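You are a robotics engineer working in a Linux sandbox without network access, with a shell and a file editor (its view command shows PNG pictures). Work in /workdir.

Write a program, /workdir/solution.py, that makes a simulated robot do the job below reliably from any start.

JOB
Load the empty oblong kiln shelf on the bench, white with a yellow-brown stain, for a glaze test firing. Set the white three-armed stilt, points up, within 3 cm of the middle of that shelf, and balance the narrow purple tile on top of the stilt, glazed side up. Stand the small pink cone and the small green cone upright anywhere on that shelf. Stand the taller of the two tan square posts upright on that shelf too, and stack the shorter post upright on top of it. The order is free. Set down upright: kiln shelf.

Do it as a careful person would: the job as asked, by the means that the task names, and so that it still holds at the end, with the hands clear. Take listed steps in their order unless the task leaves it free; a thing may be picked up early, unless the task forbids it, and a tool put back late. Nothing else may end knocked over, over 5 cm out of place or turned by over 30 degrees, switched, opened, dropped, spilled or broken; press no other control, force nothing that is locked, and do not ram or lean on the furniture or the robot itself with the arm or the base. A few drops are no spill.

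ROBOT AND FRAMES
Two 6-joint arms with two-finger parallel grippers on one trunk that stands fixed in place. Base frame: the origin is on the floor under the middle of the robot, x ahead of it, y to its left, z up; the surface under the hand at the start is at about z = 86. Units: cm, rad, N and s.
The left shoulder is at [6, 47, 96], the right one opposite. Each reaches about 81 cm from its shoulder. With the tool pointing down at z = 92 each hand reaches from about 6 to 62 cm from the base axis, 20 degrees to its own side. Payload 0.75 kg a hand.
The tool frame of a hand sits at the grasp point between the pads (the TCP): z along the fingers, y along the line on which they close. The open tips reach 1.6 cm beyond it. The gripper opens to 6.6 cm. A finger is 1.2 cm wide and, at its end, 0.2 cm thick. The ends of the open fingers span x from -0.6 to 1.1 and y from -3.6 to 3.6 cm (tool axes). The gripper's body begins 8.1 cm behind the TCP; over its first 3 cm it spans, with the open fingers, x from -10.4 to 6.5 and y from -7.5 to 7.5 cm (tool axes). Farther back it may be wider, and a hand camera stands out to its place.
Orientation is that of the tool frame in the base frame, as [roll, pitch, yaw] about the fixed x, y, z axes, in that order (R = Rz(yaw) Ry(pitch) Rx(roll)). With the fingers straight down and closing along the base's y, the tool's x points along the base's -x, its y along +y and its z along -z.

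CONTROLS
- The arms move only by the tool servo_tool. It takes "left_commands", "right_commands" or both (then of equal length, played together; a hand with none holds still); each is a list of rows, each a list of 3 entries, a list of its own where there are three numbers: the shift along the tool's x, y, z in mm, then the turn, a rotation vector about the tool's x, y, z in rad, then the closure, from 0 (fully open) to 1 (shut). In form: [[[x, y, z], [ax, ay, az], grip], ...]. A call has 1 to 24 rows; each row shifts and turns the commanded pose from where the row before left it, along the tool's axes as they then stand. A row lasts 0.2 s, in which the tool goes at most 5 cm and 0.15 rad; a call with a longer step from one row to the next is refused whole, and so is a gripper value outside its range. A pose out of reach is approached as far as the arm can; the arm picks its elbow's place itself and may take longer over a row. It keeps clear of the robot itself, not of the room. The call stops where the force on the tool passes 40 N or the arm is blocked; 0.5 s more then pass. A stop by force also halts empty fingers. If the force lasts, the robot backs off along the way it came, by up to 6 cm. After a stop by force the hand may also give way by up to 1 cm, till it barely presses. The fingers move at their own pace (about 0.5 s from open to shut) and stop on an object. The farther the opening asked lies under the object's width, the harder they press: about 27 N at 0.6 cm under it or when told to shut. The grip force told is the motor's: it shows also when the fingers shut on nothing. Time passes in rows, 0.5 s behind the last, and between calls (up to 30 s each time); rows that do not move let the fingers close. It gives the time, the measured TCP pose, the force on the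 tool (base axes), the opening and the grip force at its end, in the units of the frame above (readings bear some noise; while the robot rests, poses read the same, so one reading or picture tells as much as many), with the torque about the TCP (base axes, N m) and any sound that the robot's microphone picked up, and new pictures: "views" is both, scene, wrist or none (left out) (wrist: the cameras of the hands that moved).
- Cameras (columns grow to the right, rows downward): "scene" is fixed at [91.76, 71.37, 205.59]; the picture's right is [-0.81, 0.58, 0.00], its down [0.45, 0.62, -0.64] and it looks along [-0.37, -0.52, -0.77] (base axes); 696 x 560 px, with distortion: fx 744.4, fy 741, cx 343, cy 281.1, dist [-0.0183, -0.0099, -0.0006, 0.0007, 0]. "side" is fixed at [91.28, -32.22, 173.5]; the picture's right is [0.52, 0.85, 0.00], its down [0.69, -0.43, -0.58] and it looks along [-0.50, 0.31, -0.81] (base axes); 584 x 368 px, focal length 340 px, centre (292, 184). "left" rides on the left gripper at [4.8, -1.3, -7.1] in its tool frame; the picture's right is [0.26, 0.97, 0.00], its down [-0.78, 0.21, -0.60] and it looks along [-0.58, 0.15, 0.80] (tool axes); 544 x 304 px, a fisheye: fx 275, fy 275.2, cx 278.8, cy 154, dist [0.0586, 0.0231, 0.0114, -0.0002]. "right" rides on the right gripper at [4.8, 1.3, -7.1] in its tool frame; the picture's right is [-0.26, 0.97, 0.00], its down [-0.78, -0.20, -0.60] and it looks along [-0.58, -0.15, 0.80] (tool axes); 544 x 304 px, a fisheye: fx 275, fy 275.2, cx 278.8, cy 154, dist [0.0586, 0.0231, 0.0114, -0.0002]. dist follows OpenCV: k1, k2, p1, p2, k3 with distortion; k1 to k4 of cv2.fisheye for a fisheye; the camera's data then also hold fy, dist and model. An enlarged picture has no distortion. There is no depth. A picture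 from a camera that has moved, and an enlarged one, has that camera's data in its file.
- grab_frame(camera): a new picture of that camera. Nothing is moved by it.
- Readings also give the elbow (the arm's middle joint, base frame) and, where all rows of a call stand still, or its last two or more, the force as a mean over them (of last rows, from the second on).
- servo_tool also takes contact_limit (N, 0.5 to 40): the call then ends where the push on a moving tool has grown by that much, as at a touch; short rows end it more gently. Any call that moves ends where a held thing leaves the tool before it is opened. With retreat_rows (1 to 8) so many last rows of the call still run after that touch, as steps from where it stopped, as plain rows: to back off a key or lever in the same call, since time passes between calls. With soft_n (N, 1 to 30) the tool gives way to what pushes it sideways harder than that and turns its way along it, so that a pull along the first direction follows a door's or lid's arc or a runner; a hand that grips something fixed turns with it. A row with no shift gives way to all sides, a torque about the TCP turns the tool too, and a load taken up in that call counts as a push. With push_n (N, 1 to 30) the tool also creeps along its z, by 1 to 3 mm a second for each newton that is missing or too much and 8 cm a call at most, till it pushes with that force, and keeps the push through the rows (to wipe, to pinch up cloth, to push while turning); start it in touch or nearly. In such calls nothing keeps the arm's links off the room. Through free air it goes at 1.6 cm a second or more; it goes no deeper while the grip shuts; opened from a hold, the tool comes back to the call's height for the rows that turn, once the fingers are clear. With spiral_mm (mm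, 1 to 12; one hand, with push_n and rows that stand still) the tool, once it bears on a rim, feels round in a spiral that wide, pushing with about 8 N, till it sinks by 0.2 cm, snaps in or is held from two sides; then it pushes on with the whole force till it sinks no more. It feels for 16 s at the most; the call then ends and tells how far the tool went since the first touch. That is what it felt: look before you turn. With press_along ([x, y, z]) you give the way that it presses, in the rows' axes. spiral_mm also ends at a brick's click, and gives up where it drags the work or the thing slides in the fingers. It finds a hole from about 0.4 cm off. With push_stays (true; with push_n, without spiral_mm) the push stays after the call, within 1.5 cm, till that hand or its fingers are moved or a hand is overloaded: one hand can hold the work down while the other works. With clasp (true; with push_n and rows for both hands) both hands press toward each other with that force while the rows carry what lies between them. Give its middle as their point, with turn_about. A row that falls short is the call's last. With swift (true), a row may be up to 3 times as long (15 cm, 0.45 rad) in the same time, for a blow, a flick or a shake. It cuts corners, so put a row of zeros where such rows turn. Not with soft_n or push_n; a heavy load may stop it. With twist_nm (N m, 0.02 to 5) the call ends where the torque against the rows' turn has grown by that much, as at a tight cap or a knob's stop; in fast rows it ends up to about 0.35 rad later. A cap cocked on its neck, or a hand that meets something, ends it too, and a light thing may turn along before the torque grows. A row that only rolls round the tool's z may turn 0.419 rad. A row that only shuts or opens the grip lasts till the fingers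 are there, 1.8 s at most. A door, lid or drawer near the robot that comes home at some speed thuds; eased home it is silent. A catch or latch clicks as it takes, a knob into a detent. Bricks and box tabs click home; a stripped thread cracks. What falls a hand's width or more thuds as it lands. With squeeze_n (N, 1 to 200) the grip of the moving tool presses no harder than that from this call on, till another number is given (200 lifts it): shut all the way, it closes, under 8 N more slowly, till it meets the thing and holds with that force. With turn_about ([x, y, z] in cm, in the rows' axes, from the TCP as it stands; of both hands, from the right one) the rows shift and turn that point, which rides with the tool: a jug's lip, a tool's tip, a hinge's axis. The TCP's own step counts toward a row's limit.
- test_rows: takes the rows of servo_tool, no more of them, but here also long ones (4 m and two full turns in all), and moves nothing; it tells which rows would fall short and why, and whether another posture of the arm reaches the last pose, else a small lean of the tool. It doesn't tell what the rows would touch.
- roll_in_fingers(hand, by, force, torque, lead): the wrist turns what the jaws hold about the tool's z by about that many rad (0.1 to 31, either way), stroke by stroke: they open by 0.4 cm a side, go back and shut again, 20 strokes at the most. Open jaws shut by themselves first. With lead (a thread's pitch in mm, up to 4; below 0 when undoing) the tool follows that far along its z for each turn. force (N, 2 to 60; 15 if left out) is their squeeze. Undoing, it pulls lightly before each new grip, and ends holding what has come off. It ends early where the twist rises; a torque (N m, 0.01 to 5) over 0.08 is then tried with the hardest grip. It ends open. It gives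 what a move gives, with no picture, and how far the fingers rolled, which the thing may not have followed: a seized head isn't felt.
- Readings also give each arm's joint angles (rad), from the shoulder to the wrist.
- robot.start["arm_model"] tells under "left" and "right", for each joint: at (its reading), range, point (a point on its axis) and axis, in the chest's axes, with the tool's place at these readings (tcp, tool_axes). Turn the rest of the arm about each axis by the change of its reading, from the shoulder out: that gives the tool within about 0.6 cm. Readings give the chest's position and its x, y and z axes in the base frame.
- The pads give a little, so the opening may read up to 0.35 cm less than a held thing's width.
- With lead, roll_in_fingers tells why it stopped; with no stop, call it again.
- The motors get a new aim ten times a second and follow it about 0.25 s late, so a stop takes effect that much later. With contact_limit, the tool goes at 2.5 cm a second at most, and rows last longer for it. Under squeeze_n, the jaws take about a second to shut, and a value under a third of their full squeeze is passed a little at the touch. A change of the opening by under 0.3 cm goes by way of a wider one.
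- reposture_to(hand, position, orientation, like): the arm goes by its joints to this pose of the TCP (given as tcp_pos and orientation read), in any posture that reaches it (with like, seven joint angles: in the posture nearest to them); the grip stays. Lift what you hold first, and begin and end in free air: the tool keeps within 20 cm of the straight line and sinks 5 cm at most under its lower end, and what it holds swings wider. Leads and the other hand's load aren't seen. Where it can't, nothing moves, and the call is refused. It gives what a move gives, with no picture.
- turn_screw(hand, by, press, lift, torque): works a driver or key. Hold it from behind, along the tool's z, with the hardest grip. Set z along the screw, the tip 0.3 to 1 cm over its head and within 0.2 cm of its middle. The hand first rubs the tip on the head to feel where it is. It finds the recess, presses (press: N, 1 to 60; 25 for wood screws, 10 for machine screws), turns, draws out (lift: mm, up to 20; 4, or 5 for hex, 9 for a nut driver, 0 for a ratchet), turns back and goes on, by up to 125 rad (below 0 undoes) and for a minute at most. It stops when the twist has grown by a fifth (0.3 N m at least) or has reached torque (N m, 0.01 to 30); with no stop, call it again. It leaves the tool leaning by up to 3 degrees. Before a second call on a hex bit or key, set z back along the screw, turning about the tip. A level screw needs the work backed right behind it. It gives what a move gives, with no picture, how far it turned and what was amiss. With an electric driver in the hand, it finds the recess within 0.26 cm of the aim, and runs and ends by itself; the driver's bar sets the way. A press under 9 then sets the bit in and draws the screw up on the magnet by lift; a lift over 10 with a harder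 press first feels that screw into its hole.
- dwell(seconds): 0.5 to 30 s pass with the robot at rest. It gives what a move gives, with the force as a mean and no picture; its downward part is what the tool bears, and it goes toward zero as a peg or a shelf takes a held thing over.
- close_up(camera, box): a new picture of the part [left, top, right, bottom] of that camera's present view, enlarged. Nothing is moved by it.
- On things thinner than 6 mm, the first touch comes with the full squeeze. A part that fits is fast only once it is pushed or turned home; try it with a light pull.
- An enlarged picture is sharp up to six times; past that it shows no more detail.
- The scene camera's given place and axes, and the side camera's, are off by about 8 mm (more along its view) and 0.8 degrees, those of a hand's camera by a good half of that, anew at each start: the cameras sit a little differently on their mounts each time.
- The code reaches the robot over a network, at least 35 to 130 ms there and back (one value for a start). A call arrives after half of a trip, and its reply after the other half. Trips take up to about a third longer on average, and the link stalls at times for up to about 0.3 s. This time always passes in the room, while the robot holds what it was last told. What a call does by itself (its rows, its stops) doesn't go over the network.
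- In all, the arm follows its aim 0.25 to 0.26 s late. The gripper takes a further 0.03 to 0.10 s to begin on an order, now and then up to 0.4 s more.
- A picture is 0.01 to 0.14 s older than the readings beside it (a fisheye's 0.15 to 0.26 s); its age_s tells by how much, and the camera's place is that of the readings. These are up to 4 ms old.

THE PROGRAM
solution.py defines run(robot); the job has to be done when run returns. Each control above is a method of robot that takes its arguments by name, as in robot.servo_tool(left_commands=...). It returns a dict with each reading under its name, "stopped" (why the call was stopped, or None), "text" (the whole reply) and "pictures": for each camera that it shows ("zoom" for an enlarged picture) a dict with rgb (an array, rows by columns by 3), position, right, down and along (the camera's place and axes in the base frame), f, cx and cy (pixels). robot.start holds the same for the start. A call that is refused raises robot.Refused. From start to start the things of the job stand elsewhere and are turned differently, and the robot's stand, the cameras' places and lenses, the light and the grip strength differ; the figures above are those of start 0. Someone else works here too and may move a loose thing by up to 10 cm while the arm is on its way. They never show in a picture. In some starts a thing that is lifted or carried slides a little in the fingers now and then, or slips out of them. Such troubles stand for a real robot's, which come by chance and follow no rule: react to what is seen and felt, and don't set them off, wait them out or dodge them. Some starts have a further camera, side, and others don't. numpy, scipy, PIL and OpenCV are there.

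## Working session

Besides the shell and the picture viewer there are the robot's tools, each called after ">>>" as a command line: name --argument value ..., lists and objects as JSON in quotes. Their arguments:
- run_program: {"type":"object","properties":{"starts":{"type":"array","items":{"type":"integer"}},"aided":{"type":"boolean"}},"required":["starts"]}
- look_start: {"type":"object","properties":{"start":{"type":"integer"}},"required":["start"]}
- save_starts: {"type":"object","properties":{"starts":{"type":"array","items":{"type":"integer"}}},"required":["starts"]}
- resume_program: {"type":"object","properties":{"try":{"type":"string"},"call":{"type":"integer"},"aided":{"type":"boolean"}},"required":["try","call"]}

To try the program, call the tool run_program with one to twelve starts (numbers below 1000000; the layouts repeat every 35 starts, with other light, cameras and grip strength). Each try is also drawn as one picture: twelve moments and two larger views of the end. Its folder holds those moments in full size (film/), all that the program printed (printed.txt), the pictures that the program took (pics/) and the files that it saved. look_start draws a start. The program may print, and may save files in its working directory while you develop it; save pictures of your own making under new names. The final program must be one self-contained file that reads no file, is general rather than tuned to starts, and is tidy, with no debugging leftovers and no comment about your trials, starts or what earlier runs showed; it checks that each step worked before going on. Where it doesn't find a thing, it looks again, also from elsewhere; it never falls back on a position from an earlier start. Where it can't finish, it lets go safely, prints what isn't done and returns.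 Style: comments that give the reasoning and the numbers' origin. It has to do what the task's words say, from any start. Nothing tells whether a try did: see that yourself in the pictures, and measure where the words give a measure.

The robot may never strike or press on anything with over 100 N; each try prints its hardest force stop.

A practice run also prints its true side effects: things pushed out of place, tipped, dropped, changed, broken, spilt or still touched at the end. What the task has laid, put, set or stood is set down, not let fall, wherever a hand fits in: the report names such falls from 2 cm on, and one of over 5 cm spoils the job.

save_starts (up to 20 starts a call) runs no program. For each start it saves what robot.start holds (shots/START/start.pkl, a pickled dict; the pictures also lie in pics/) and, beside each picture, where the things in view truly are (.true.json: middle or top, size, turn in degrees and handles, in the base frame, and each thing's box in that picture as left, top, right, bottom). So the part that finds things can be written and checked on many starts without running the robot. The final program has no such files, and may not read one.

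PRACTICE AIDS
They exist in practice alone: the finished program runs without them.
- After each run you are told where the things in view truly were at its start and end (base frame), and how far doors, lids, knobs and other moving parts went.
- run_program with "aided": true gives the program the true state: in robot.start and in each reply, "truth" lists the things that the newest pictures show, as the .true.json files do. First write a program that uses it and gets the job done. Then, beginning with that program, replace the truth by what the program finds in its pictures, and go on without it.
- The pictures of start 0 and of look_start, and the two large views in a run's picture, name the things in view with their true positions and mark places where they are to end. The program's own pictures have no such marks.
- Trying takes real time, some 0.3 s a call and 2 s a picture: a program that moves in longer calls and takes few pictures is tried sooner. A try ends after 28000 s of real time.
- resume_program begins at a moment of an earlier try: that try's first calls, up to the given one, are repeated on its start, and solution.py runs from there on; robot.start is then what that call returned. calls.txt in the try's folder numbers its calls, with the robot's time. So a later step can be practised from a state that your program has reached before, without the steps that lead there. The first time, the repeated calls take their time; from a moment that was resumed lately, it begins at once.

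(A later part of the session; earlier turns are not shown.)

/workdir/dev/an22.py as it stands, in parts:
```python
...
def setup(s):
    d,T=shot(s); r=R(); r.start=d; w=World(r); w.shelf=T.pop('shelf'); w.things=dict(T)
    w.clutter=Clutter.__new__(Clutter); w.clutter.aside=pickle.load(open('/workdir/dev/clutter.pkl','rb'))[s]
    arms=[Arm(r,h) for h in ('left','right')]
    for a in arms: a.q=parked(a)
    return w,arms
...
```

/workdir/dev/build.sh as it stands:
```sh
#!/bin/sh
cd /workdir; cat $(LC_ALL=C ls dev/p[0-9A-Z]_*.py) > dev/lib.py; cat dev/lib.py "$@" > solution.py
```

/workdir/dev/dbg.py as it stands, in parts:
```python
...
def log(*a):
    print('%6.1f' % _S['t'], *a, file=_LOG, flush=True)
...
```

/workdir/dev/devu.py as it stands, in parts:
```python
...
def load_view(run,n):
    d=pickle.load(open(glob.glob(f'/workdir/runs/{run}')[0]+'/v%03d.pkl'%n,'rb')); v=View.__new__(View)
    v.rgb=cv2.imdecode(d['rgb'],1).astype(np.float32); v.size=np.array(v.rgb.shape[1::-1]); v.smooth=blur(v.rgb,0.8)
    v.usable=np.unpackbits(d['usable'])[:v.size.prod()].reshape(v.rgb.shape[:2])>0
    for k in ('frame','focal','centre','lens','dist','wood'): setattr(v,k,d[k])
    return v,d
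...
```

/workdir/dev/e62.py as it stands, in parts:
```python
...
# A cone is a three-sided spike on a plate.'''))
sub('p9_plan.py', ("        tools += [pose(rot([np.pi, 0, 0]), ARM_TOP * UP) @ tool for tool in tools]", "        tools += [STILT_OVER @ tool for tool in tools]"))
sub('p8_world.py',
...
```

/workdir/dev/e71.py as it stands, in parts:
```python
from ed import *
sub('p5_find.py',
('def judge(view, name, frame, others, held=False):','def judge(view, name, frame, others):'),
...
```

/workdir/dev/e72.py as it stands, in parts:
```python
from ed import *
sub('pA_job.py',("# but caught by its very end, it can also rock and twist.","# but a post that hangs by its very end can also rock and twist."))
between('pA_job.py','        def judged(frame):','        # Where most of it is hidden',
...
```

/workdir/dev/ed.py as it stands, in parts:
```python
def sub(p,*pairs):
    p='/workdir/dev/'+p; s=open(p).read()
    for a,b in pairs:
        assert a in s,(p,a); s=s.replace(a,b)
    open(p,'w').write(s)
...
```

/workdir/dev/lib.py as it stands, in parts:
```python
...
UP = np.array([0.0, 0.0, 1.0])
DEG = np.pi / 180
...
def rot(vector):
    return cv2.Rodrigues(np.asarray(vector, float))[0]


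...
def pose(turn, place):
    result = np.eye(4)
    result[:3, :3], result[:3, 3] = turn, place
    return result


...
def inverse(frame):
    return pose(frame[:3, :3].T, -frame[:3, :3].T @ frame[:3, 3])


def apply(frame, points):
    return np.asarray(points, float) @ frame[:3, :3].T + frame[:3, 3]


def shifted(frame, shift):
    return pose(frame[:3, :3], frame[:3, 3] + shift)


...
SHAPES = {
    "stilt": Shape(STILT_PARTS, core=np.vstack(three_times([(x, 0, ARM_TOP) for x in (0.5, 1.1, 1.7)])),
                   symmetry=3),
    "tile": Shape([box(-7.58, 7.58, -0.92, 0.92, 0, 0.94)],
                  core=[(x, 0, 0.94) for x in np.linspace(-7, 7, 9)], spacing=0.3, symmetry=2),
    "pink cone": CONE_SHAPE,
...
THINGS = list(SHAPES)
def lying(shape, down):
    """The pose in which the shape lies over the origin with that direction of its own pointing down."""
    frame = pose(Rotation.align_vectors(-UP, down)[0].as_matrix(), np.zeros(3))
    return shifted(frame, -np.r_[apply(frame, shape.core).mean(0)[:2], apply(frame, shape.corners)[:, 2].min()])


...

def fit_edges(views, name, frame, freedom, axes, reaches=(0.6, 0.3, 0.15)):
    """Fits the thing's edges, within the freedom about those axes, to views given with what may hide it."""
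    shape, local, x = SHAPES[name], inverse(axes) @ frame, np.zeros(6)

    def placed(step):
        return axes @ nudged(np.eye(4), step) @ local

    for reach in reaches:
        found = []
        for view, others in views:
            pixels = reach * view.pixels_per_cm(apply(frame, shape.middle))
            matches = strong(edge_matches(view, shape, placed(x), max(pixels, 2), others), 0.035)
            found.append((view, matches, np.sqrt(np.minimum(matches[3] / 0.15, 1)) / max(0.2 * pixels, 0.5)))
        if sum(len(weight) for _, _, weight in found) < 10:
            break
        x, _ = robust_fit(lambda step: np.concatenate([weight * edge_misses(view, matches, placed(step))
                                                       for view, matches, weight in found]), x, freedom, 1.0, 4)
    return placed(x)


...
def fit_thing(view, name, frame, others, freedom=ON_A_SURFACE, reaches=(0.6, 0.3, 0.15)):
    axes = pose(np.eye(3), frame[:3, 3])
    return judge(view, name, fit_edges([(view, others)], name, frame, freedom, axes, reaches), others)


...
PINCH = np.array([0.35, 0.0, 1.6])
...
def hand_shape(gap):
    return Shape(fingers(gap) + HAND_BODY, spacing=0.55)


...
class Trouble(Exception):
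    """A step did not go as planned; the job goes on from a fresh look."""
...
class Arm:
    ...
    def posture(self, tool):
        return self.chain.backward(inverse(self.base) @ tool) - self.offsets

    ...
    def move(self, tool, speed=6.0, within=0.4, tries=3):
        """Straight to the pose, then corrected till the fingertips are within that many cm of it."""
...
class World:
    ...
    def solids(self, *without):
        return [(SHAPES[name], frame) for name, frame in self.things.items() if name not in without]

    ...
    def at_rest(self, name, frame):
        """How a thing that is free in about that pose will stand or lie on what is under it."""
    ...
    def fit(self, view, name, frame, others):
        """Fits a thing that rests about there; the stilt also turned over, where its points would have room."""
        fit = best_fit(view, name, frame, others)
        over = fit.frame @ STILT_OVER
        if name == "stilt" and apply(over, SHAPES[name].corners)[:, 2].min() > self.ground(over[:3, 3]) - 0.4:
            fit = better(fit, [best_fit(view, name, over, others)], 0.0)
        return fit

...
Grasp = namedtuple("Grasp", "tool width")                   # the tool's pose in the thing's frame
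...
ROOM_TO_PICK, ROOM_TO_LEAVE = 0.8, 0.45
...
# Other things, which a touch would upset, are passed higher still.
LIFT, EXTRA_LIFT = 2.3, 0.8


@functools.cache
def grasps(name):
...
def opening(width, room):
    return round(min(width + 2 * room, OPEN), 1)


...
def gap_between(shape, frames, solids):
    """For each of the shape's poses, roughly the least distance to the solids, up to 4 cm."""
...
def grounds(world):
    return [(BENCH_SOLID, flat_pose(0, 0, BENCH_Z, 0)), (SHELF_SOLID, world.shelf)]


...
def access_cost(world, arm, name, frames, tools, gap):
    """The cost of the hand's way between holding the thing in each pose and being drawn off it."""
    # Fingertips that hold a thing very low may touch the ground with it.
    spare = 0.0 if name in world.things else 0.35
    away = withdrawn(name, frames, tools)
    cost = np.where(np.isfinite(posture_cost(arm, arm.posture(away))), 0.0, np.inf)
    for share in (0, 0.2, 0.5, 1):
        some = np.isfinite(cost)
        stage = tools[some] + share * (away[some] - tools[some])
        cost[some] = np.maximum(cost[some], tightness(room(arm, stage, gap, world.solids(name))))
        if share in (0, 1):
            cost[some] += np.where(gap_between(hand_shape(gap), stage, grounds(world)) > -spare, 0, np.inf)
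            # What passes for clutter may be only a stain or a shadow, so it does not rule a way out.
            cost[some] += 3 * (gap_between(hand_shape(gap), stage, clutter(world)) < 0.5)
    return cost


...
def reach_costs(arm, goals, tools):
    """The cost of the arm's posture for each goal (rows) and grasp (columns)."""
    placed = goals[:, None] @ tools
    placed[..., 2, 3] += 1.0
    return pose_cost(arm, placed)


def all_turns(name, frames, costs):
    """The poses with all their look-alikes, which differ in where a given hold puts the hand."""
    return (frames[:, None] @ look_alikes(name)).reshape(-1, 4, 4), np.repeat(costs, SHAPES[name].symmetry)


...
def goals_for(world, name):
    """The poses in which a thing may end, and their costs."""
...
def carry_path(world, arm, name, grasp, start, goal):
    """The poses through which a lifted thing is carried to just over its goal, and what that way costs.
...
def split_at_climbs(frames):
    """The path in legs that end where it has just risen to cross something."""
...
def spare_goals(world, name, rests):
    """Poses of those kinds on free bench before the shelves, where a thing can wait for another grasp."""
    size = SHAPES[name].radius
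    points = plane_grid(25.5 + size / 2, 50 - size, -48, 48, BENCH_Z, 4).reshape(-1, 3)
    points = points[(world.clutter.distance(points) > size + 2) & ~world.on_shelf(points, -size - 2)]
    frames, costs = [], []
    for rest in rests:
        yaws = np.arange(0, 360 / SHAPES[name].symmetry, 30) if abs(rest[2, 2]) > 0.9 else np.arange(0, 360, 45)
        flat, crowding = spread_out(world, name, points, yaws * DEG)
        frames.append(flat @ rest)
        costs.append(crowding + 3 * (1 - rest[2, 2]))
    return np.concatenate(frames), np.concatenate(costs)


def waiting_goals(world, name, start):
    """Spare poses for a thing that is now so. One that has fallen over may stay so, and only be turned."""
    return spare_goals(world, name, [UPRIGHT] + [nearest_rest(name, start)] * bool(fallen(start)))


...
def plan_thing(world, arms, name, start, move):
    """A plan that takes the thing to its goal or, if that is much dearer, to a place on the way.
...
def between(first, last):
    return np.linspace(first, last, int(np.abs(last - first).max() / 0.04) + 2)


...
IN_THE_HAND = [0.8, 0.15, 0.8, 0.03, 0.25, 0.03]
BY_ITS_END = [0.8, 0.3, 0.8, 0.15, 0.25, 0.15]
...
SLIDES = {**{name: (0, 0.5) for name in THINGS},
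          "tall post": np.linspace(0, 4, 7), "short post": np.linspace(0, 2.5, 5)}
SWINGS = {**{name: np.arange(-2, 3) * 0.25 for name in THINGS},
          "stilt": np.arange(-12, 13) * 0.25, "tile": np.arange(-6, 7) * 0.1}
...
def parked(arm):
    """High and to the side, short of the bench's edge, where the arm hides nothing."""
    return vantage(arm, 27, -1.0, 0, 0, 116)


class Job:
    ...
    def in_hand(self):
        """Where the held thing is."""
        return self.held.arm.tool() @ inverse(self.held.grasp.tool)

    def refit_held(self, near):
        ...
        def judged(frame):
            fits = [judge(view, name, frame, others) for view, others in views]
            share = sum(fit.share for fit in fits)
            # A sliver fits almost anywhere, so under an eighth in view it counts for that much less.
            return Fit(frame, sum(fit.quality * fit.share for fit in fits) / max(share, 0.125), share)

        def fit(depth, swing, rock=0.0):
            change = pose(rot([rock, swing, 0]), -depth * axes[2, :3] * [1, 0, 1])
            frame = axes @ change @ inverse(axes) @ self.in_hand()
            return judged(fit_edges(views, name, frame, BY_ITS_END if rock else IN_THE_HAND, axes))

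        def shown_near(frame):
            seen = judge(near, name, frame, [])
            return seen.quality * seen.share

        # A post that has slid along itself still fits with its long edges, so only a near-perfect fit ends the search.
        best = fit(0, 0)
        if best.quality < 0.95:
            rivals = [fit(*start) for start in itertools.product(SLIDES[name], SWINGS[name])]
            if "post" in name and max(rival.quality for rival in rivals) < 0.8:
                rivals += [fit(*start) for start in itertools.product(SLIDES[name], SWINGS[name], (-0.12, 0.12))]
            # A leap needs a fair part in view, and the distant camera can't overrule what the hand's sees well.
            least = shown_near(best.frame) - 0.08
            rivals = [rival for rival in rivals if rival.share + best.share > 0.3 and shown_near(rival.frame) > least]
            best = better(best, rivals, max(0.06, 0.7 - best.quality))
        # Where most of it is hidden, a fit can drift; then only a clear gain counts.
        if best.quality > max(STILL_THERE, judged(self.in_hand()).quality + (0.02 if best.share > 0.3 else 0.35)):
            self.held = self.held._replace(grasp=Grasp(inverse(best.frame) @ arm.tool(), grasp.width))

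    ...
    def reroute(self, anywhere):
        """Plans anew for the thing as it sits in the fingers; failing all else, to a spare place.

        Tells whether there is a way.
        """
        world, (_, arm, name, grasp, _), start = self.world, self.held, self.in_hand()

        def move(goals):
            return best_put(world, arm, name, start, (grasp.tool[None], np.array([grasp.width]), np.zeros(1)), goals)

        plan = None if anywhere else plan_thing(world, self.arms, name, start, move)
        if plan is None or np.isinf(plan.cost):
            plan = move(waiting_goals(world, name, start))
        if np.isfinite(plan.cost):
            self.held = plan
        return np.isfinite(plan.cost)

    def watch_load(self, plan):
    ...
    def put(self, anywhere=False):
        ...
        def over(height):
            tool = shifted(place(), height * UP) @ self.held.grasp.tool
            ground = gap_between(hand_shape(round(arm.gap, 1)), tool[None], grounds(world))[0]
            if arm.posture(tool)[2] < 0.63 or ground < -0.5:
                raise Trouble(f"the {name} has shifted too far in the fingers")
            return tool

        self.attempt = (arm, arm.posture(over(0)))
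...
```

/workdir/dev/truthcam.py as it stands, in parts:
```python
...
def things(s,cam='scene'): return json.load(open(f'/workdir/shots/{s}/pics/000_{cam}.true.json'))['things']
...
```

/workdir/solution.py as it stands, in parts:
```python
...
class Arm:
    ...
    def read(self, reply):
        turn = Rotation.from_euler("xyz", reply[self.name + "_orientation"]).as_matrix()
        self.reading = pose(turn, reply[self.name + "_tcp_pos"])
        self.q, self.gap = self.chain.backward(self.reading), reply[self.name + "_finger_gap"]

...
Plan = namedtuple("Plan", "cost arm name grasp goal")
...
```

```bash
cd /workdir/dev; pkill -f an60.py; cat o1.txt o2.txt; cat > e73.py <<'EOF'
from ed import *
between('pA_job.py','        def fit(depth, swing, rock=0.0):','        def shown_near',
'''        def fit(depth, swing, *leeway):
            change = pose(rot([0, swing, 0]), -depth * axes[2, :3] * [1, 0, 1])
            return judged(fit_edges(views, name, axes @ change @ inverse(axes) @ self.in_hand(), axes, *leeway))

''')
sub('pA_job.py',
('''        best = fit(0, 0)
''','''        best, starts = fit(0, 0, IN_THE_HAND), list(itertools.product(SLIDES[name], SWINGS[name]))
'''),
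("rivals = [fit(*start) for start in itertools.product(SLIDES[name], SWINGS[name])]","rivals = [fit(*start, IN_THE_HAND) for start in starts]"),
("rivals += [fit(*start) for start in itertools.product(SLIDES[name], SWINGS[name], (-0.12, 0.12))]","rivals += [fit(*start, BY_ITS_END, (1.2, 0.9, 0.6, 0.3, 0.15)) for start in starts]"))
sub('p5_find.py',("def fit_edges(views, name, frame, freedom, axes, reaches","def fit_edges(views, name, frame, axes, freedom, reaches"),
("fit_edges([(view, others)], name, frame, freedom, axes, reaches)","fit_edges([(view, others)], name, frame, axes, freedom, reaches)"))
EOF
python e73.py; grep -n "fit_edges" p*.py dbg.py; cd ..; sh dev/build.sh dev/dbg.py; cd dev;  awk 'length>120' lib.py
export OMP_NUM_THREADS=1; timeout 200 python an60.py 030_start4552 61 63 65; timeout 200 python an60.py 030_start4330 57;  timeout 200 python an60.py 029_start4071 18 20; cat an22.py; grep -n "class Clutter" -A40 p4_map.py; grep -n "TILTED\|def fallen\|def nearest_rest\|^FALLEN" -A3 p2_shapes.py
```

```text
030_start4330 57 green cone | old d 2.2 t 21.8 foot 90.9 0.7s | new d 0.2 t  1.4 foot 91.3 0.8s | true ('0', '91.4')
313 looks, 1 differ
p5_find.py:104:def fit_edges(views, name, frame, axes, freedom, reaches=(0.6, 0.3, 0.15)):
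p5_find.py:143:    return judge(view, name, fit_edges([(view, others)], name, frame, axes, freedom, reaches), others)
pA_job.py:183:            return judged(fit_edges(views, name, axes @ change @ inverse(axes) @ self.in_hand(), axes, *leeway))
030_start4552 61 tall post | old d 0.1 t  0.1 foot 88.1 0.1s | new d 0.1 t  0.1 foot 88.1 0.1s | true ('0', '88.2')
030_start4552 63 tall post | old d 0.0 t  0.2 foot 90.4 2.3s | new d 3.2 t  7.8 foot 87.5 6.3s | true ('8', '87.6')
030_start4552 65 tall post | old d 0.0 t  0.3 foot 90.9 2.3s | new d 5.0 t 23.0 foot 88.3 6.0s | true ('23', '88.2')
3 looks, 3 differ
030_start4330 57 green cone | old d 2.2 t 21.8 foot 90.9 0.7s | new d 0.2 t  1.4 foot 91.3 0.8s | true ('0', '91.4')
1 looks, 1 differ
029_start4071 18 stilt | old d 0.0 t  0.3 foot 88.0 2.9s | new d 0.0 t  0.3 foot 88.0 3.1s | true ('1', '87.9')
029_start4071 20 stilt | old d 3.8 t 48.6 foot 86.0 3.6s | new d 3.8 t 48.6 foot 86.0 3.8s | true ('54', '86.0')
2 looks, 2 differ
from devu import *
cv2.setNumThreads(1)
class R: pass
def setup(s):
    d,T=shot(s); r=R(); r.start=d; w=World(r); w.shelf=T.pop('shelf'); w.things=dict(T)
    w.clutter=Clutter.__new__(Clutter); w.clutter.aside=pickle.load(open('/workdir/dev/clutter.pkl','rb'))[s]
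    arms=[Arm(r,h) for h in ('left','right')]
    for a in arms: a.q=parked(a)
    return w,arms
def lean(p,f): 
    t=f@p.grasp.tool; return int(round(np.arcsin(-t[2,0])/DEG))
if __name__=='__main__':
  mode=sys.argv[1]
  for s in map(int,sys.argv[2:]):
    w,arms=setup(s); out=[]; t=time.time(); n=0; tot=0; rng=np.random.default_rng(s+ord(mode[-1]))
    for name in THINGS:
        if len(mode)>1: w.things[name]=w.things[name]@flat_pose(0,0,0,rng.uniform(-1,1)*(0.15 if name=='tile' else 3))
    while not all(map(w.done,THINGS)) and n<14:
        n+=1
        for name in THINGS:
            if w.done(name) or name in SUPPORT and not w.done(SUPPORT[name]): continue
            if mode[0]=='F' and FALLEN[name] and name not in w.__dict__.setdefault('fell',[]):
                w.fell.append(name)
                for k in range(50):
                    f=w.things[name]; f=flat_pose(*(f[:2,3]+[2,0]+rng.normal(0,3,2)),86,rng.uniform(0,7))@FALLEN[name][rng.integers(len(FALLEN[name]))]
                    if name=='stilt' and s%2: f=w.shelf@flat_pose(*rng.normal(0,2,2),2.2,rng.uniform(0,7))@FALLEN[name][0]; w.things[name]=f; break
                    if gap_between(SHAPES[name],f[None],w.solids(name)+grounds(w)[1:])[0]>1: w.things[name]=f; break
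            p=plan_thing(w,arms,name,w.things[name],functools.partial(plan_move,w,arms,name))
            if np.isfinite(p.cost): break
            out.append(name[:4]+':X')
        else: out.append('STUCK'); break
        f=w.things[name]; p.arm.gap=opening(p.grasp.width,ROOM_TO_PICK)
        if free_path(w,p.arm,p.arm.posture(withdrawn(name,f,f@p.grasp.tool))) is None: out.append('NOWAY')
        q,c=carry_path(w,p.arm,name,p.grasp,shifted(f,LIFT*UP),p.goal); fr=q; q=p.arm.posture(fr@p.grasp.tool); h=fr[:,2,3].max()-max(SHELF_Z,p.goal[2,3]); legs=split_at_climbs(fr)
        w.things[name]=w.at_rest(name,p.goal); assert 0.4<p.goal[2,2]<0.95 or displacement(name,p.goal,w.things[name])<0.02,(name,p.goal,w.things[name]); fin=w.done(name); tot+=p.cost
        p.arm.q=p.arm.posture(withdrawn(name,p.goal,p.goal@p.grasp.tool)); pk=parked(p.arm)
        if free_path(w,p.arm,np.r_[p.arm.q[0],pk[1:]]) is None: out.append('NOWAYOUT')
        p.arm.q=pk
        out.append(f"{name[:2]}{'' if fin else '>'} {p.arm.name[0]} {p.cost:.0f} L{lean(p,p.goal)}"+(f'/{lean(p,f)}' if f[2,2]<0.5 else '')+(f" e{q[-1,2]:.2f}" if q[-1,2]<0.85 else '')+(f" h{h:.0f}" if h>2.6 else '')+' ['+','.join('%d:%.1f'%(len(l),l[-1,2,3]-86) for l in legs)+']')
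    print(s,'|'.join(out),'T%.0f %ds'%(tot,time.time()-t),flush=True)
92:class Clutter:
93-    """All else on the bench, as one solid: it may lie wherever a patch 5 cm wide is not seen to be clear.
94-
95-    One camera can't tell its height; 3.3 cm covers the other shelf with its tiles, and a sponge.
96-    """
97-    GRID = plane_grid(20, 100, -80, 80, BENCH_Z + 1, 0.5)
98-    middle, radius, skin = np.zeros(3), np.inf, np.zeros((1, 3))
99-
100-    def __init__(self, clear):
101-        self.aside = 0.5 * cv2.distanceTransform(grow(grow(clear, 5), -5).astype(np.uint8), cv2.DIST_L2, 5)
102-
103-    def distance(self, points):
104-        cells = np.round((points - self.GRID[0, 0])[..., 1::-1] / 0.5).astype(int)
105-        cells = cells.clip(0, np.array(self.aside.shape) - 1)
106-        return np.maximum(self.aside[cells[..., 0], cells[..., 1]], points[..., 2] - BENCH_Z - 3.3)
107-
108-
109-def patch_misses(view, found, camera):
110-    """How far, in cm on their plane, the patches' pixels point beside their places."""
111-    places, pixels, weights = found
112-    rays = np.c_[(pixels - view.centre) / view.focal, np.ones(len(pixels))] @ camera[:3, :3].T
113-    hits = camera[:3, 3] + rays * (places[:, 2:] - camera[2, 3]) / np.minimum(rays[:, 2:], -0.02)
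114-    return np.einsum("nij,nj->ni", weights, (hits - places)[:, :2])
115-
116-
117-def consensus(view, found, spread):
118-    """The camera step that most patches agree on, by trying the steps that random triples ask for."""
119-    base = patch_misses(view, found, view.frame)
120-    slopes = np.stack([(patch_misses(view, found, nudged(view.frame, 1e-3 * e)) - base) / 1e-3
121-                       for e in np.eye(6)], -1)
122-    picks = np.random.default_rng(0).integers(len(base), size=(600, 3))
123-    a, b = slopes[picks].reshape(-1, 6, 6) / 0.1, base[picks].reshape(-1, 6, 1) / 0.1
124-    steps = -np.linalg.solve(a.transpose(0, 2, 1) @ a + np.diag(spread ** -2.0), a.transpose(0, 2, 1) @ b)[..., 0]
125-    misses = np.linalg.norm(base + np.einsum("nij,kj->kni", slopes, steps), axis=-1)
126-    best = (np.exp(-(misses / 0.25) ** 2).sum(1) - 0.3 * ((steps / spread) ** 2).sum(1)).argmax()
127-    return steps[best], misses[best] < 0.35
128-
129-
130-def locate_camera(view, surfaces, shelf, others, spread):
131-    """Moves the view's frame to where the maps and the shelf's border put it.
132-
128:def fallen(frame):
129-    """Whether a thing let go in that pose stays down: the stilt and the cones tip at 60 to 75 degrees."""
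130-    return frame[2, 2] < 0.4
131-
--
136:FALLEN_CONE = [lying(CONE_SHAPE, down) for down in ((1, 0, 0.18), (-1, 0, 0.38), (0, 1, 0.2), (0, -1, 0.2))]
137:FALLEN = {"stilt": [lying(SHAPES["stilt"], down) for down in (UP, (-1, 0, 0), (-1, 0, 0.45))], "tile": [],
138-          "pink cone": FALLEN_CONE, "green cone": FALLEN_CONE,
139-          **{name: [lying(SHAPES[name], (1, 0, 0))] for name in ("tall post", "short post")}}
140-# The hand can't always turn a low thing all the way up again, but from these poses it rights itself:
--
142:TILTED_CONE = [lying(CONE_SHAPE, (0.58 * x, 0.58 * y, -1)) for x, y in ((1, 0), (-1, 0), (0, 1), (0, -1))]
143:TILTED = {"stilt": [lying(SHAPES["stilt"], (x, 0, -1)) for x in (-0.7, -1.88)],
144:          "pink cone": TILTED_CONE, "green cone": TILTED_CONE}
145-
146-
147-def look_alikes(name):
--
152:def nearest_rest(name, frame):
153-    """The way in which a thing comes to stand or lie if it is let go in that pose."""
154-    rests = [rest @ turn for rest in FALLEN[name] for turn in look_alikes(name)] if fallen(frame) else []
155-    return max(rests, key=lambda rest: rest[2, :3] @ frame[2, :3], default=UPRIGHT)
```

```bash
cd /workdir/dev; cat > an62.py <<'EOF'
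from an22 import *
import lib
w,arms=setup(25); v,d=load_view('030_start4330',59); w.things=dict(d['things']); w.shelf=d['shelf']; name,start,T=d['held']; arm=arms[1]; arm.q=arm.posture(T); arm.gap=d['gap']
tool=inverse(start)@T; print('pinch in thing',apply(tool,PINCH),'lean',np.degrees(np.arcsin(-tool[2,0])),'side',tool[2,1],'q',arm.q)
frames,costs=all_turns(name,*goals_for(w,name)); rc=reach_costs(arm,frames,tool[None])[:,0]; print('goals',len(frames),'reachable',np.isfinite(rc).sum())
i=np.argsort(rc)[:200]; ac=access_cost(w,arm,name,frames[i],frames[i]@tool,opening(2.6,ROOM_TO_LEAVE)); print('access ok',np.isfinite(ac).sum())
print('ground gap',gap_between(hand_shape(3.5),frames[i[:3]]@tool,grounds(w)))
EOF
OMP_NUM_THREADS=1 timeout 200 python an62.py
```

```text
pinch in thing [ 0.18 -0.06  0.07] lean 40.97191765839645 side -0.07199950443026988 q [-0.05  0.25  1.72  0.24  0.9  -0.69]
goals 2592 reachable 590
access ok 0
ground gap [-0.38 -0.38 -0.38]
```

```bash
cd /workdir/dev; sed -n 112,156p p2_shapes.py; cat > e74.py <<'EOF'
from ed import *
sub('p9_plan.py',
('''LIFT, EXTRA_LIFT = 2.3, 0.8
''','''LIFT, EXTRA_LIFT = 2.3, 0.8
# A low thing that has swung in the fingers can leave a corner of their 1 cm wide tips this far under its foot.
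DIP = 0.8
'''),
('''    # Fingertips that hold a thing very low may touch the ground with it.
    spare = 0.0 if name in world.things else 0.35
''','''    spare = 0.0 if name in world.things else DIP
'''),
("if abs(rest[2, 2]) > 0.9 else np.arange(0, 360, 45)","if abs(rest[2, 2]) > 0.999 else np.arange(0, 360, 45)"))
sub('pA_job.py',
('''            plan = move(waiting_goals(world, name, start))
''','''            plan = move(waiting_goals(world, name, start))
        if np.isinf(plan.cost):
            # It can at least be taken, tilted as it is, to where it has room to settle.
            plan = move(spare_goals(world, name, [lying(SHAPES[name], -start[2, :3])]))
'''),
('''ground < -0.5:
                raise Trouble(f"the {name} has shifted too far in the fingers")
            return tool
''','''ground < -DIP - 0.15:
                raise Trouble(f"the {name} has shifted too far in the fingers")
            # Fingertips that reach the ground first stop there.
            return shifted(tool, max(-ground - 0.06, 0) * UP)
'''))
EOF
python e74.py; cd ..; sh dev/build.sh dev/dbg.py; cd dev;  awk 'length>120' lib.py
cat > an63.py <<'EOF'
# swings/slides in the fingers at the top of the climb: which fallback finds a way?
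from an22 import *
import lib,collections
tally=collections.Counter()
for s in map(int,sys.argv[1:]):
    w,arms=setup(s); rng=np.random.default_rng(s); out=[]
    for name in THINGS:
        p=plan_thing(w,arms,name,w.things[name],functools.partial(plan_move,w,arms,name))
        if not np.isfinite(p.cost): break
        f=w.things.pop(name); fr,_=carry_path(w,p.arm,name,p.grasp,shifted(f,LIFT*UP),p.goal); top=split_at_climbs(fr)[0][-1]; T=top@p.grasp.tool
        p.arm.q=p.arm.posture(T); p.arm.gap=p.grasp.width
        for k in range(3):
            big={'stilt':1.2,'tile':0.35}.get(name,0.9 if 'cone' in name else 0.4); sw=rng.uniform(-big,big); sl=rng.uniform(0,{'tall post':3.2,'short post':2}.get(name,0.1))
            axes=T@pose(np.eye(3),PINCH+[rng.uniform(-.45,.45),0,0]); start=axes@pose(rot([0,sw,0]),-sl*axes[2,:3]*[1,0,1])@inverse(axes)@top
            if gap_between(SHAPES[name],start[None],grounds(w)+w.solids())[0]<-0.1: continue
            job=Job.__new__(Job); job.world=w; job.arms=arms; job.held=p._replace(grasp=Grasp(inverse(start)@T,p.grasp.width))
            ok=job.reroute(False); g=job.held.goal
            kind='none' if not ok else 'tilted' if g[2,2]<0.9999 else 'goal' if g[2,3]>88 else 'wait'
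            tally[name[-4:],kind]+=1
            if kind in('none','tilted'): out.append('%s sw%.0f sl%.1f %s'%(name,sw/DEG,sl,kind))
        w.things[name]=w.at_rest(name,p.goal); p.arm.q=parked(p.arm)
    print(s,out,flush=True)
print(sorted(tally.items()))
EOF
export OMP_NUM_THREADS=1; timeout 200 python an62.py; (timeout 500 python an63.py 0 2 4 6 8 10 12 > o1.txt 2>&1 &); timeout 500 python an63.py 15 17 19 21 23 25 27 > o2.txt 2>&1; sleep 20; cat o1.txt o2.txt
```

```text
                  core=[(x, 0, 0.94) for x in np.linspace(-7, 7, 9)], spacing=0.3, symmetry=2),
    "pink cone": CONE_SHAPE,
    "green cone": CONE_SHAPE,
    "tall post": post_shape(4.22, 10.15, 1.01),
    "short post": post_shape(3.84, 5.03, 0.91),
}
# The order of work: the far middle first, and the stack last, so that no arm has to pass it.
THINGS = list(SHAPES)


def lying(shape, down):
    """The pose in which the shape lies over the origin with that direction of its own pointing down."""
    frame = pose(Rotation.align_vectors(-UP, down)[0].as_matrix(), np.zeros(3))
    return shifted(frame, -np.r_[apply(frame, shape.core).mean(0)[:2], apply(frame, shape.corners)[:, 2].min()])


def fallen(frame):
    """Whether a thing let go in that pose stays down: the stilt and the cones tip at 60 to 75 degrees."""
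    return frame[2, 2] < 0.4


# How a thing can lie once it has fallen over. A cone rests on its tip and an edge of its plate, and
# the stilt on its three points, on two arms' ends, or on those and their points.
UPRIGHT = np.eye(4)
FALLEN_CONE = [lying(CONE_SHAPE, down) for down in ((1, 0, 0.18), (-1, 0, 0.38), (0, 1, 0.2), (0, -1, 0.2))]
FALLEN = {"stilt": [lying(SHAPES["stilt"], down) for down in (UP, (-1, 0, 0), (-1, 0, 0.45))], "tile": [],
          "pink cone": FALLEN_CONE, "green cone": FALLEN_CONE,
          **{name: [lying(SHAPES[name], (1, 0, 0))] for name in ("tall post", "short post")}}
# The hand can't always turn a low thing all the way up again, but from these poses it rights itself:
# the stilt on two arms' ends at 35 or 62 degrees, a cone on an edge of its plate at 30.
TILTED_CONE = [lying(CONE_SHAPE, (0.58 * x, 0.58 * y, -1)) for x, y in ((1, 0), (-1, 0), (0, 1), (0, -1))]
TILTED = {"stilt": [lying(SHAPES["stilt"], (x, 0, -1)) for x in (-0.7, -1.88)],
          "pink cone": TILTED_CONE, "green cone": TILTED_CONE}


def look_alikes(name):
    """The turns about its own vertical after which a thing looks the same."""
    return np.array([flat_pose(0, 0, 0, yaw) for yaw in np.linspace(0, 2 * np.pi, SHAPES[name].symmetry, False)])


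def nearest_rest(name, frame):
    """The way in which a thing comes to stand or lie if it is let go in that pose."""
    rests = [rest @ turn for rest in FALLEN[name] for turn in look_alikes(name)] if fallen(frame) else []
    return max(rests, key=lambda rest: rest[2, :3] @ frame[2, :3], default=UPRIGHT)

pinch in thing [ 0.18 -0.06  0.07] lean 40.97191765839645 side -0.07199950443026988 q [-0.05  0.25  1.72  0.24  0.9  -0.69]
goals 2592 reachable 590
access ok 139
ground gap [-0.38 -0.38 -0.38]
0 ['green cone sw50 sl0.1 tilted']
2 ['green cone sw36 sl0.1 tilted']
4 ['stilt sw61 sl0.1 tilted', 'stilt sw42 sl0.0 tilted', 'green cone sw47 sl0.0 tilted']
6 ['green cone sw38 sl0.0 tilted', 'green cone sw40 sl0.0 tilted']
8 []
10 ['stilt sw63 sl0.0 tilted']
15 ['stilt sw27 sl0.1 tilted', 'stilt sw30 sl0.0 tilted']
17 ['stilt sw47 sl0.0 tilted']
19 ['green cone sw47 sl0.0 tilted']
21 ['pink cone sw47 sl0.0 tilted', 'green cone sw29 sl0.0 tilted']
23 []
25 ['stilt sw67 sl0.1 tilted']
27 []
[(('cone', 'goal'), 35), (('cone', 'tilted'), 3), (('cone', 'wait'), 4), (('post', 'goal'), 28), (('post', 'wait'), 14), (('tile', 'goal'), 18), (('tile', 'wait'), 3), (('tilt', 'goal'), 10), (('tilt', 'tilted'), 4), (('tilt', 'wait'), 7)]
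```

```bash
cd /workdir/dev; cat o1.txt | tail -1
cat > sab4.py <<'EOF'

# ======== practice add-on: force the "tilted as it is" fallback once per thing ========
_forced = set()
_owl = Job.watch_load
def _wl(self, plan):
    name = plan.name
    if name in ('stilt', 'pink cone') and name not in _forced:
        _forced.add(name); arm = plan.arm; t = arm.tool(); ax = t @ pose(np.eye(3), PINCH)
        lean = np.arcsin(-t[2, 0]); best = None
        for sw in (0.45, -0.45):
            new = shifted(ax @ pose(rot([0, sw, 0]), np.zeros(3)) @ inverse(ax) @ t, 1.5 * UP)
            if best is None or abs(np.arcsin(-new[2, 0])) < abs(np.arcsin(-best[2, 0])): best = new
        arm.move(best, 4.0); log('SAB tilted', name); _S['block'] = True
        self.attempt = None
        raise Trouble('forced')
    _owl(self, plan)
Job.watch_load = _wl
_opt, _owg = plan_thing, waiting_goals
def plan_thing(world, arms, name, start, move):
    return Plan(np.inf, None, name, None, None) if _S.get('block') else _opt(world, arms, name, start, move)
def waiting_goals(world, name, start):
    f, c = _owg(world, name, start)
    return (f, c + np.inf) if _S.pop('block', None) else (f, c)
EOF
cd ..; sh dev/build.sh dev/dbg.py dev/sab4.py; python -c "import ast;ast.parse(open('solution.py').read())"
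```

```text
[(('cone', 'goal'), 28), (('cone', 'tilted'), 5), (('cone', 'wait'), 9), (('post', 'goal'), 32), (('post', 'wait'), 10), (('tile', 'goal'), 16), (('tile', 'wait'), 5), (('tilt', 'goal'), 9), (('tilt', 'tilted'), 3), (('tilt', 'wait'), 9)]
```

>>> run_program --starts '[4330,4552,4589]' --aided true

```text
start 4330: the program ran to its end; ended at 685 s after 373 calls; force stops 0; side effects: none; picture: runs/031_start4330/film.png
truly, at the start (base frame, cm): kiln stilt middle [32.0, -6.4, 87.2], turned 128.0 degrees; half kiln shelf top [63.4, -22.2, 88.2], turned 74.0 degrees; liner tile middle [31.2, -18.9, 86.5], turned 29.0 degrees; firing cone middle [34.4, -29.5, 87.1], turned 93.0 degrees; guard cone middle [25.9, -39.4, 87.1], turned 76.0 degrees; kiln post middle [43.4, 14.7, 91.1], turned 158.0 degrees; short kiln post middle [25.7, 19.2, 88.5], turned 38.0 degrees; firing cone tip middle [34.4, -29.4, 89.5], turned to 0.0 degrees (shut 0.0, open 95.0); guard cone tip middle [25.9, -39.3, 89.5], turned to 0.0 degrees (shut 0.0, open 95.0); half kiln shelf middle [63.4, -22.2, 87.1], turned 74.0 degrees
truly, at the end (base frame, cm): kiln stilt middle [63.3, -21.7, 89.4], turned 105.0 degrees; half kiln shelf top [63.4, -22.2, 88.2], turned 74.0 degrees; liner tile middle [63.3, -21.7, 89.9], turned 15.0 degrees; firing cone middle [51.8, -37.1, 89.3], turned 14.0 degrees; guard cone middle [63.6, -40.5, 89.3], turned 14.0 degrees; kiln post middle [60.7, -6.8, 93.3], turned 135.0 degrees; short kiln post middle [60.9, -6.7, 100.9], turned 45.0 degrees; kitchen scale tare button middle [54.4, 69.5, 87.9], slid to -0.0 (shut 0.0, open 0.2)
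truly, parts that move: firing cone tip turns from 0 (shut) to 95 (open) degrees: 0 at the start, 0 to 0 on the way, 0 at the end; guard cone tip turns from 0 (shut) to 95 (open) degrees: 0 at the start, 0 to 0 on the way, 0 at the end; kitchen scale tare button slides from 0 (shut) to 2 (open) mm: -0 at the start, -0 to -0 on the way, -0 at the end
Looking again, as forced.
Looking again, as the tile is not where it was.
Looking again, as forced.
The shelf is loaded.
sim 685 real 796 cpu 175 calls 373 pics 120

start 4552: the program ran to its end; ended at 735 s after 390 calls; force stops 0; side effects: none; picture: runs/031_start4552/film.png
truly, at the start (base frame, cm): kiln stilt middle [28.7, -5.3, 87.2], turned 61.0 degrees; half kiln shelf top [67.6, -21.7, 88.2], turned 88.0 degrees; liner tile middle [39.4, -28.8, 86.5], turned -140.0 degrees; firing cone middle [28.0, -21.2, 87.1], turned -97.0 degrees; guard cone middle [32.7, -39.1, 87.1], turned 85.0 degrees; kiln post middle [33.8, 8.9, 91.1], turned -164.0 degrees; short kiln post middle [27.3, 9.6, 88.5], turned -85.0 degrees; firing cone tip middle [28.0, -21.3, 89.5], turned to 0.0 degrees (shut 0.0, open 95.0); kitchen scale tare button middle [54.4, 49.5, 87.9], slid to -0.0 (shut 0.0, open 0.2); guard cone tip middle [32.7, -39.0, 89.5], turned to 0.0 degrees (shut 0.0, open 95.0); square tile middle [57.0, 37.0, 86.5], turned -96.0 degrees; kitchen scale middle [63.0, 55.0, 86.9], turned -90.0 degrees; sponge middle [71.0, 35.0, 87.6]
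truly, at the end (base frame, cm): kiln stilt middle [68.3, -21.8, 89.4], turned -14.0 degrees; half kiln shelf top [67.6, -21.7, 88.2], turned 88.0 degrees; liner tile middle [67.6, -21.2, 89.9], turned 15.0 degrees; firing cone middle [59.9, -38.9, 89.3], turned -165.0 degrees; guard cone middle [72.2, -42.6, 89.3], turned 15.0 degrees; kiln post middle [59.6, -5.5, 93.3], turned -135.0 degrees; short kiln post middle [59.7, -5.6, 100.9], turned -135.0 degrees
truly, parts that move: firing cone tip turns from 0 (shut) to 95 (open) degrees: 0 at the start, 0 to 0 on the way, 0 at the end; kitchen scale tare button slides from 0 (shut) to 2 (open) mm: -0 at the start, -0 to -0 on the way, -0 at the end; guard cone tip turns from 0 (shut) to 95 (open) degrees: 0 at the start, 0 to 0 on the way, 0 at the end; second kiln isolator lever turns from -40 (shut) to 40 (open) degrees: 40 at the start, 40 to 40 on the way, 40 at the end
Looking again, as forced.
Looking again, as the pink cone is not where it was.
Looking again, as forced.
Looking again, as the short post has shifted in the fingers.
The shelf is loaded.
sim 735 real 851 cpu 189 calls 390 pics 121

start 4589: the program ran to its end; ended at 656 s after 346 calls; force stops 1, the hardest at 40 N; side effects: none; picture: runs/031_start4589/film.png
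truly, at the start (base frame, cm): kiln stilt middle [31.7, 9.7, 87.2], turned -24.0 degrees; half kiln shelf top [57.0, 9.9, 88.2], turned -90.0 degrees; liner tile middle [38.9, 1.3, 86.5], turned -93.0 degrees; firing cone middle [34.2, 1.5, 87.1], turned 61.0 degrees; guard cone middle [38.6, -16.6, 87.1], turned -147.0 degrees; kiln post middle [39.5, 22.9, 91.1], turned 152.0 degrees; short kiln post middle [28.7, 39.5, 88.5], turned -33.0 degrees; firing cone tip middle [34.3, 1.5, 89.5], turned to 0.0 degrees (shut 0.0, open 95.0); guard cone tip middle [38.6, -16.6, 89.5], turned to 0.0 degrees (shut 0.0, open 95.0); half kiln shelf middle [57.0, 9.9, 87.1], turned -90.0 degrees
truly, at the end (base frame, cm): kiln stilt middle [56.4, 10.1, 89.4], turned 165.0 degrees; half kiln shelf top [57.0, 9.9, 88.2], turned -90.0 degrees; liner tile middle [57.4, 10.4, 89.9], turned -46.0 degrees; firing cone middle [50.0, -9.3, 89.3], turned -165.0 degrees; guard cone middle [62.4, -11.1, 89.3], turned -61.0 degrees; kiln post middle [49.9, 29.2, 93.3], turned 149.0 degrees; short kiln post middle [49.9, 29.2, 100.9], turned -32.0 degrees
truly, parts that move: firing cone tip turns from 0 (shut) to 95 (open) degrees: 0 at the start, 0 to 0 on the way, 0 at the end; guard cone tip turns from 0 (shut) to 95 (open) degrees: 0 at the start, 0 to 0 on the way, 0 at the end
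Looking again, as forced.
Looking again, as stopped in row 13 (right hand): the force on the tool passed its limit at 40 N (the readings are from after the stop); the commanded pose is now the measured one.
The shelf is loaded.
sim 656 real 785 cpu 180 calls 346 pics 109
```

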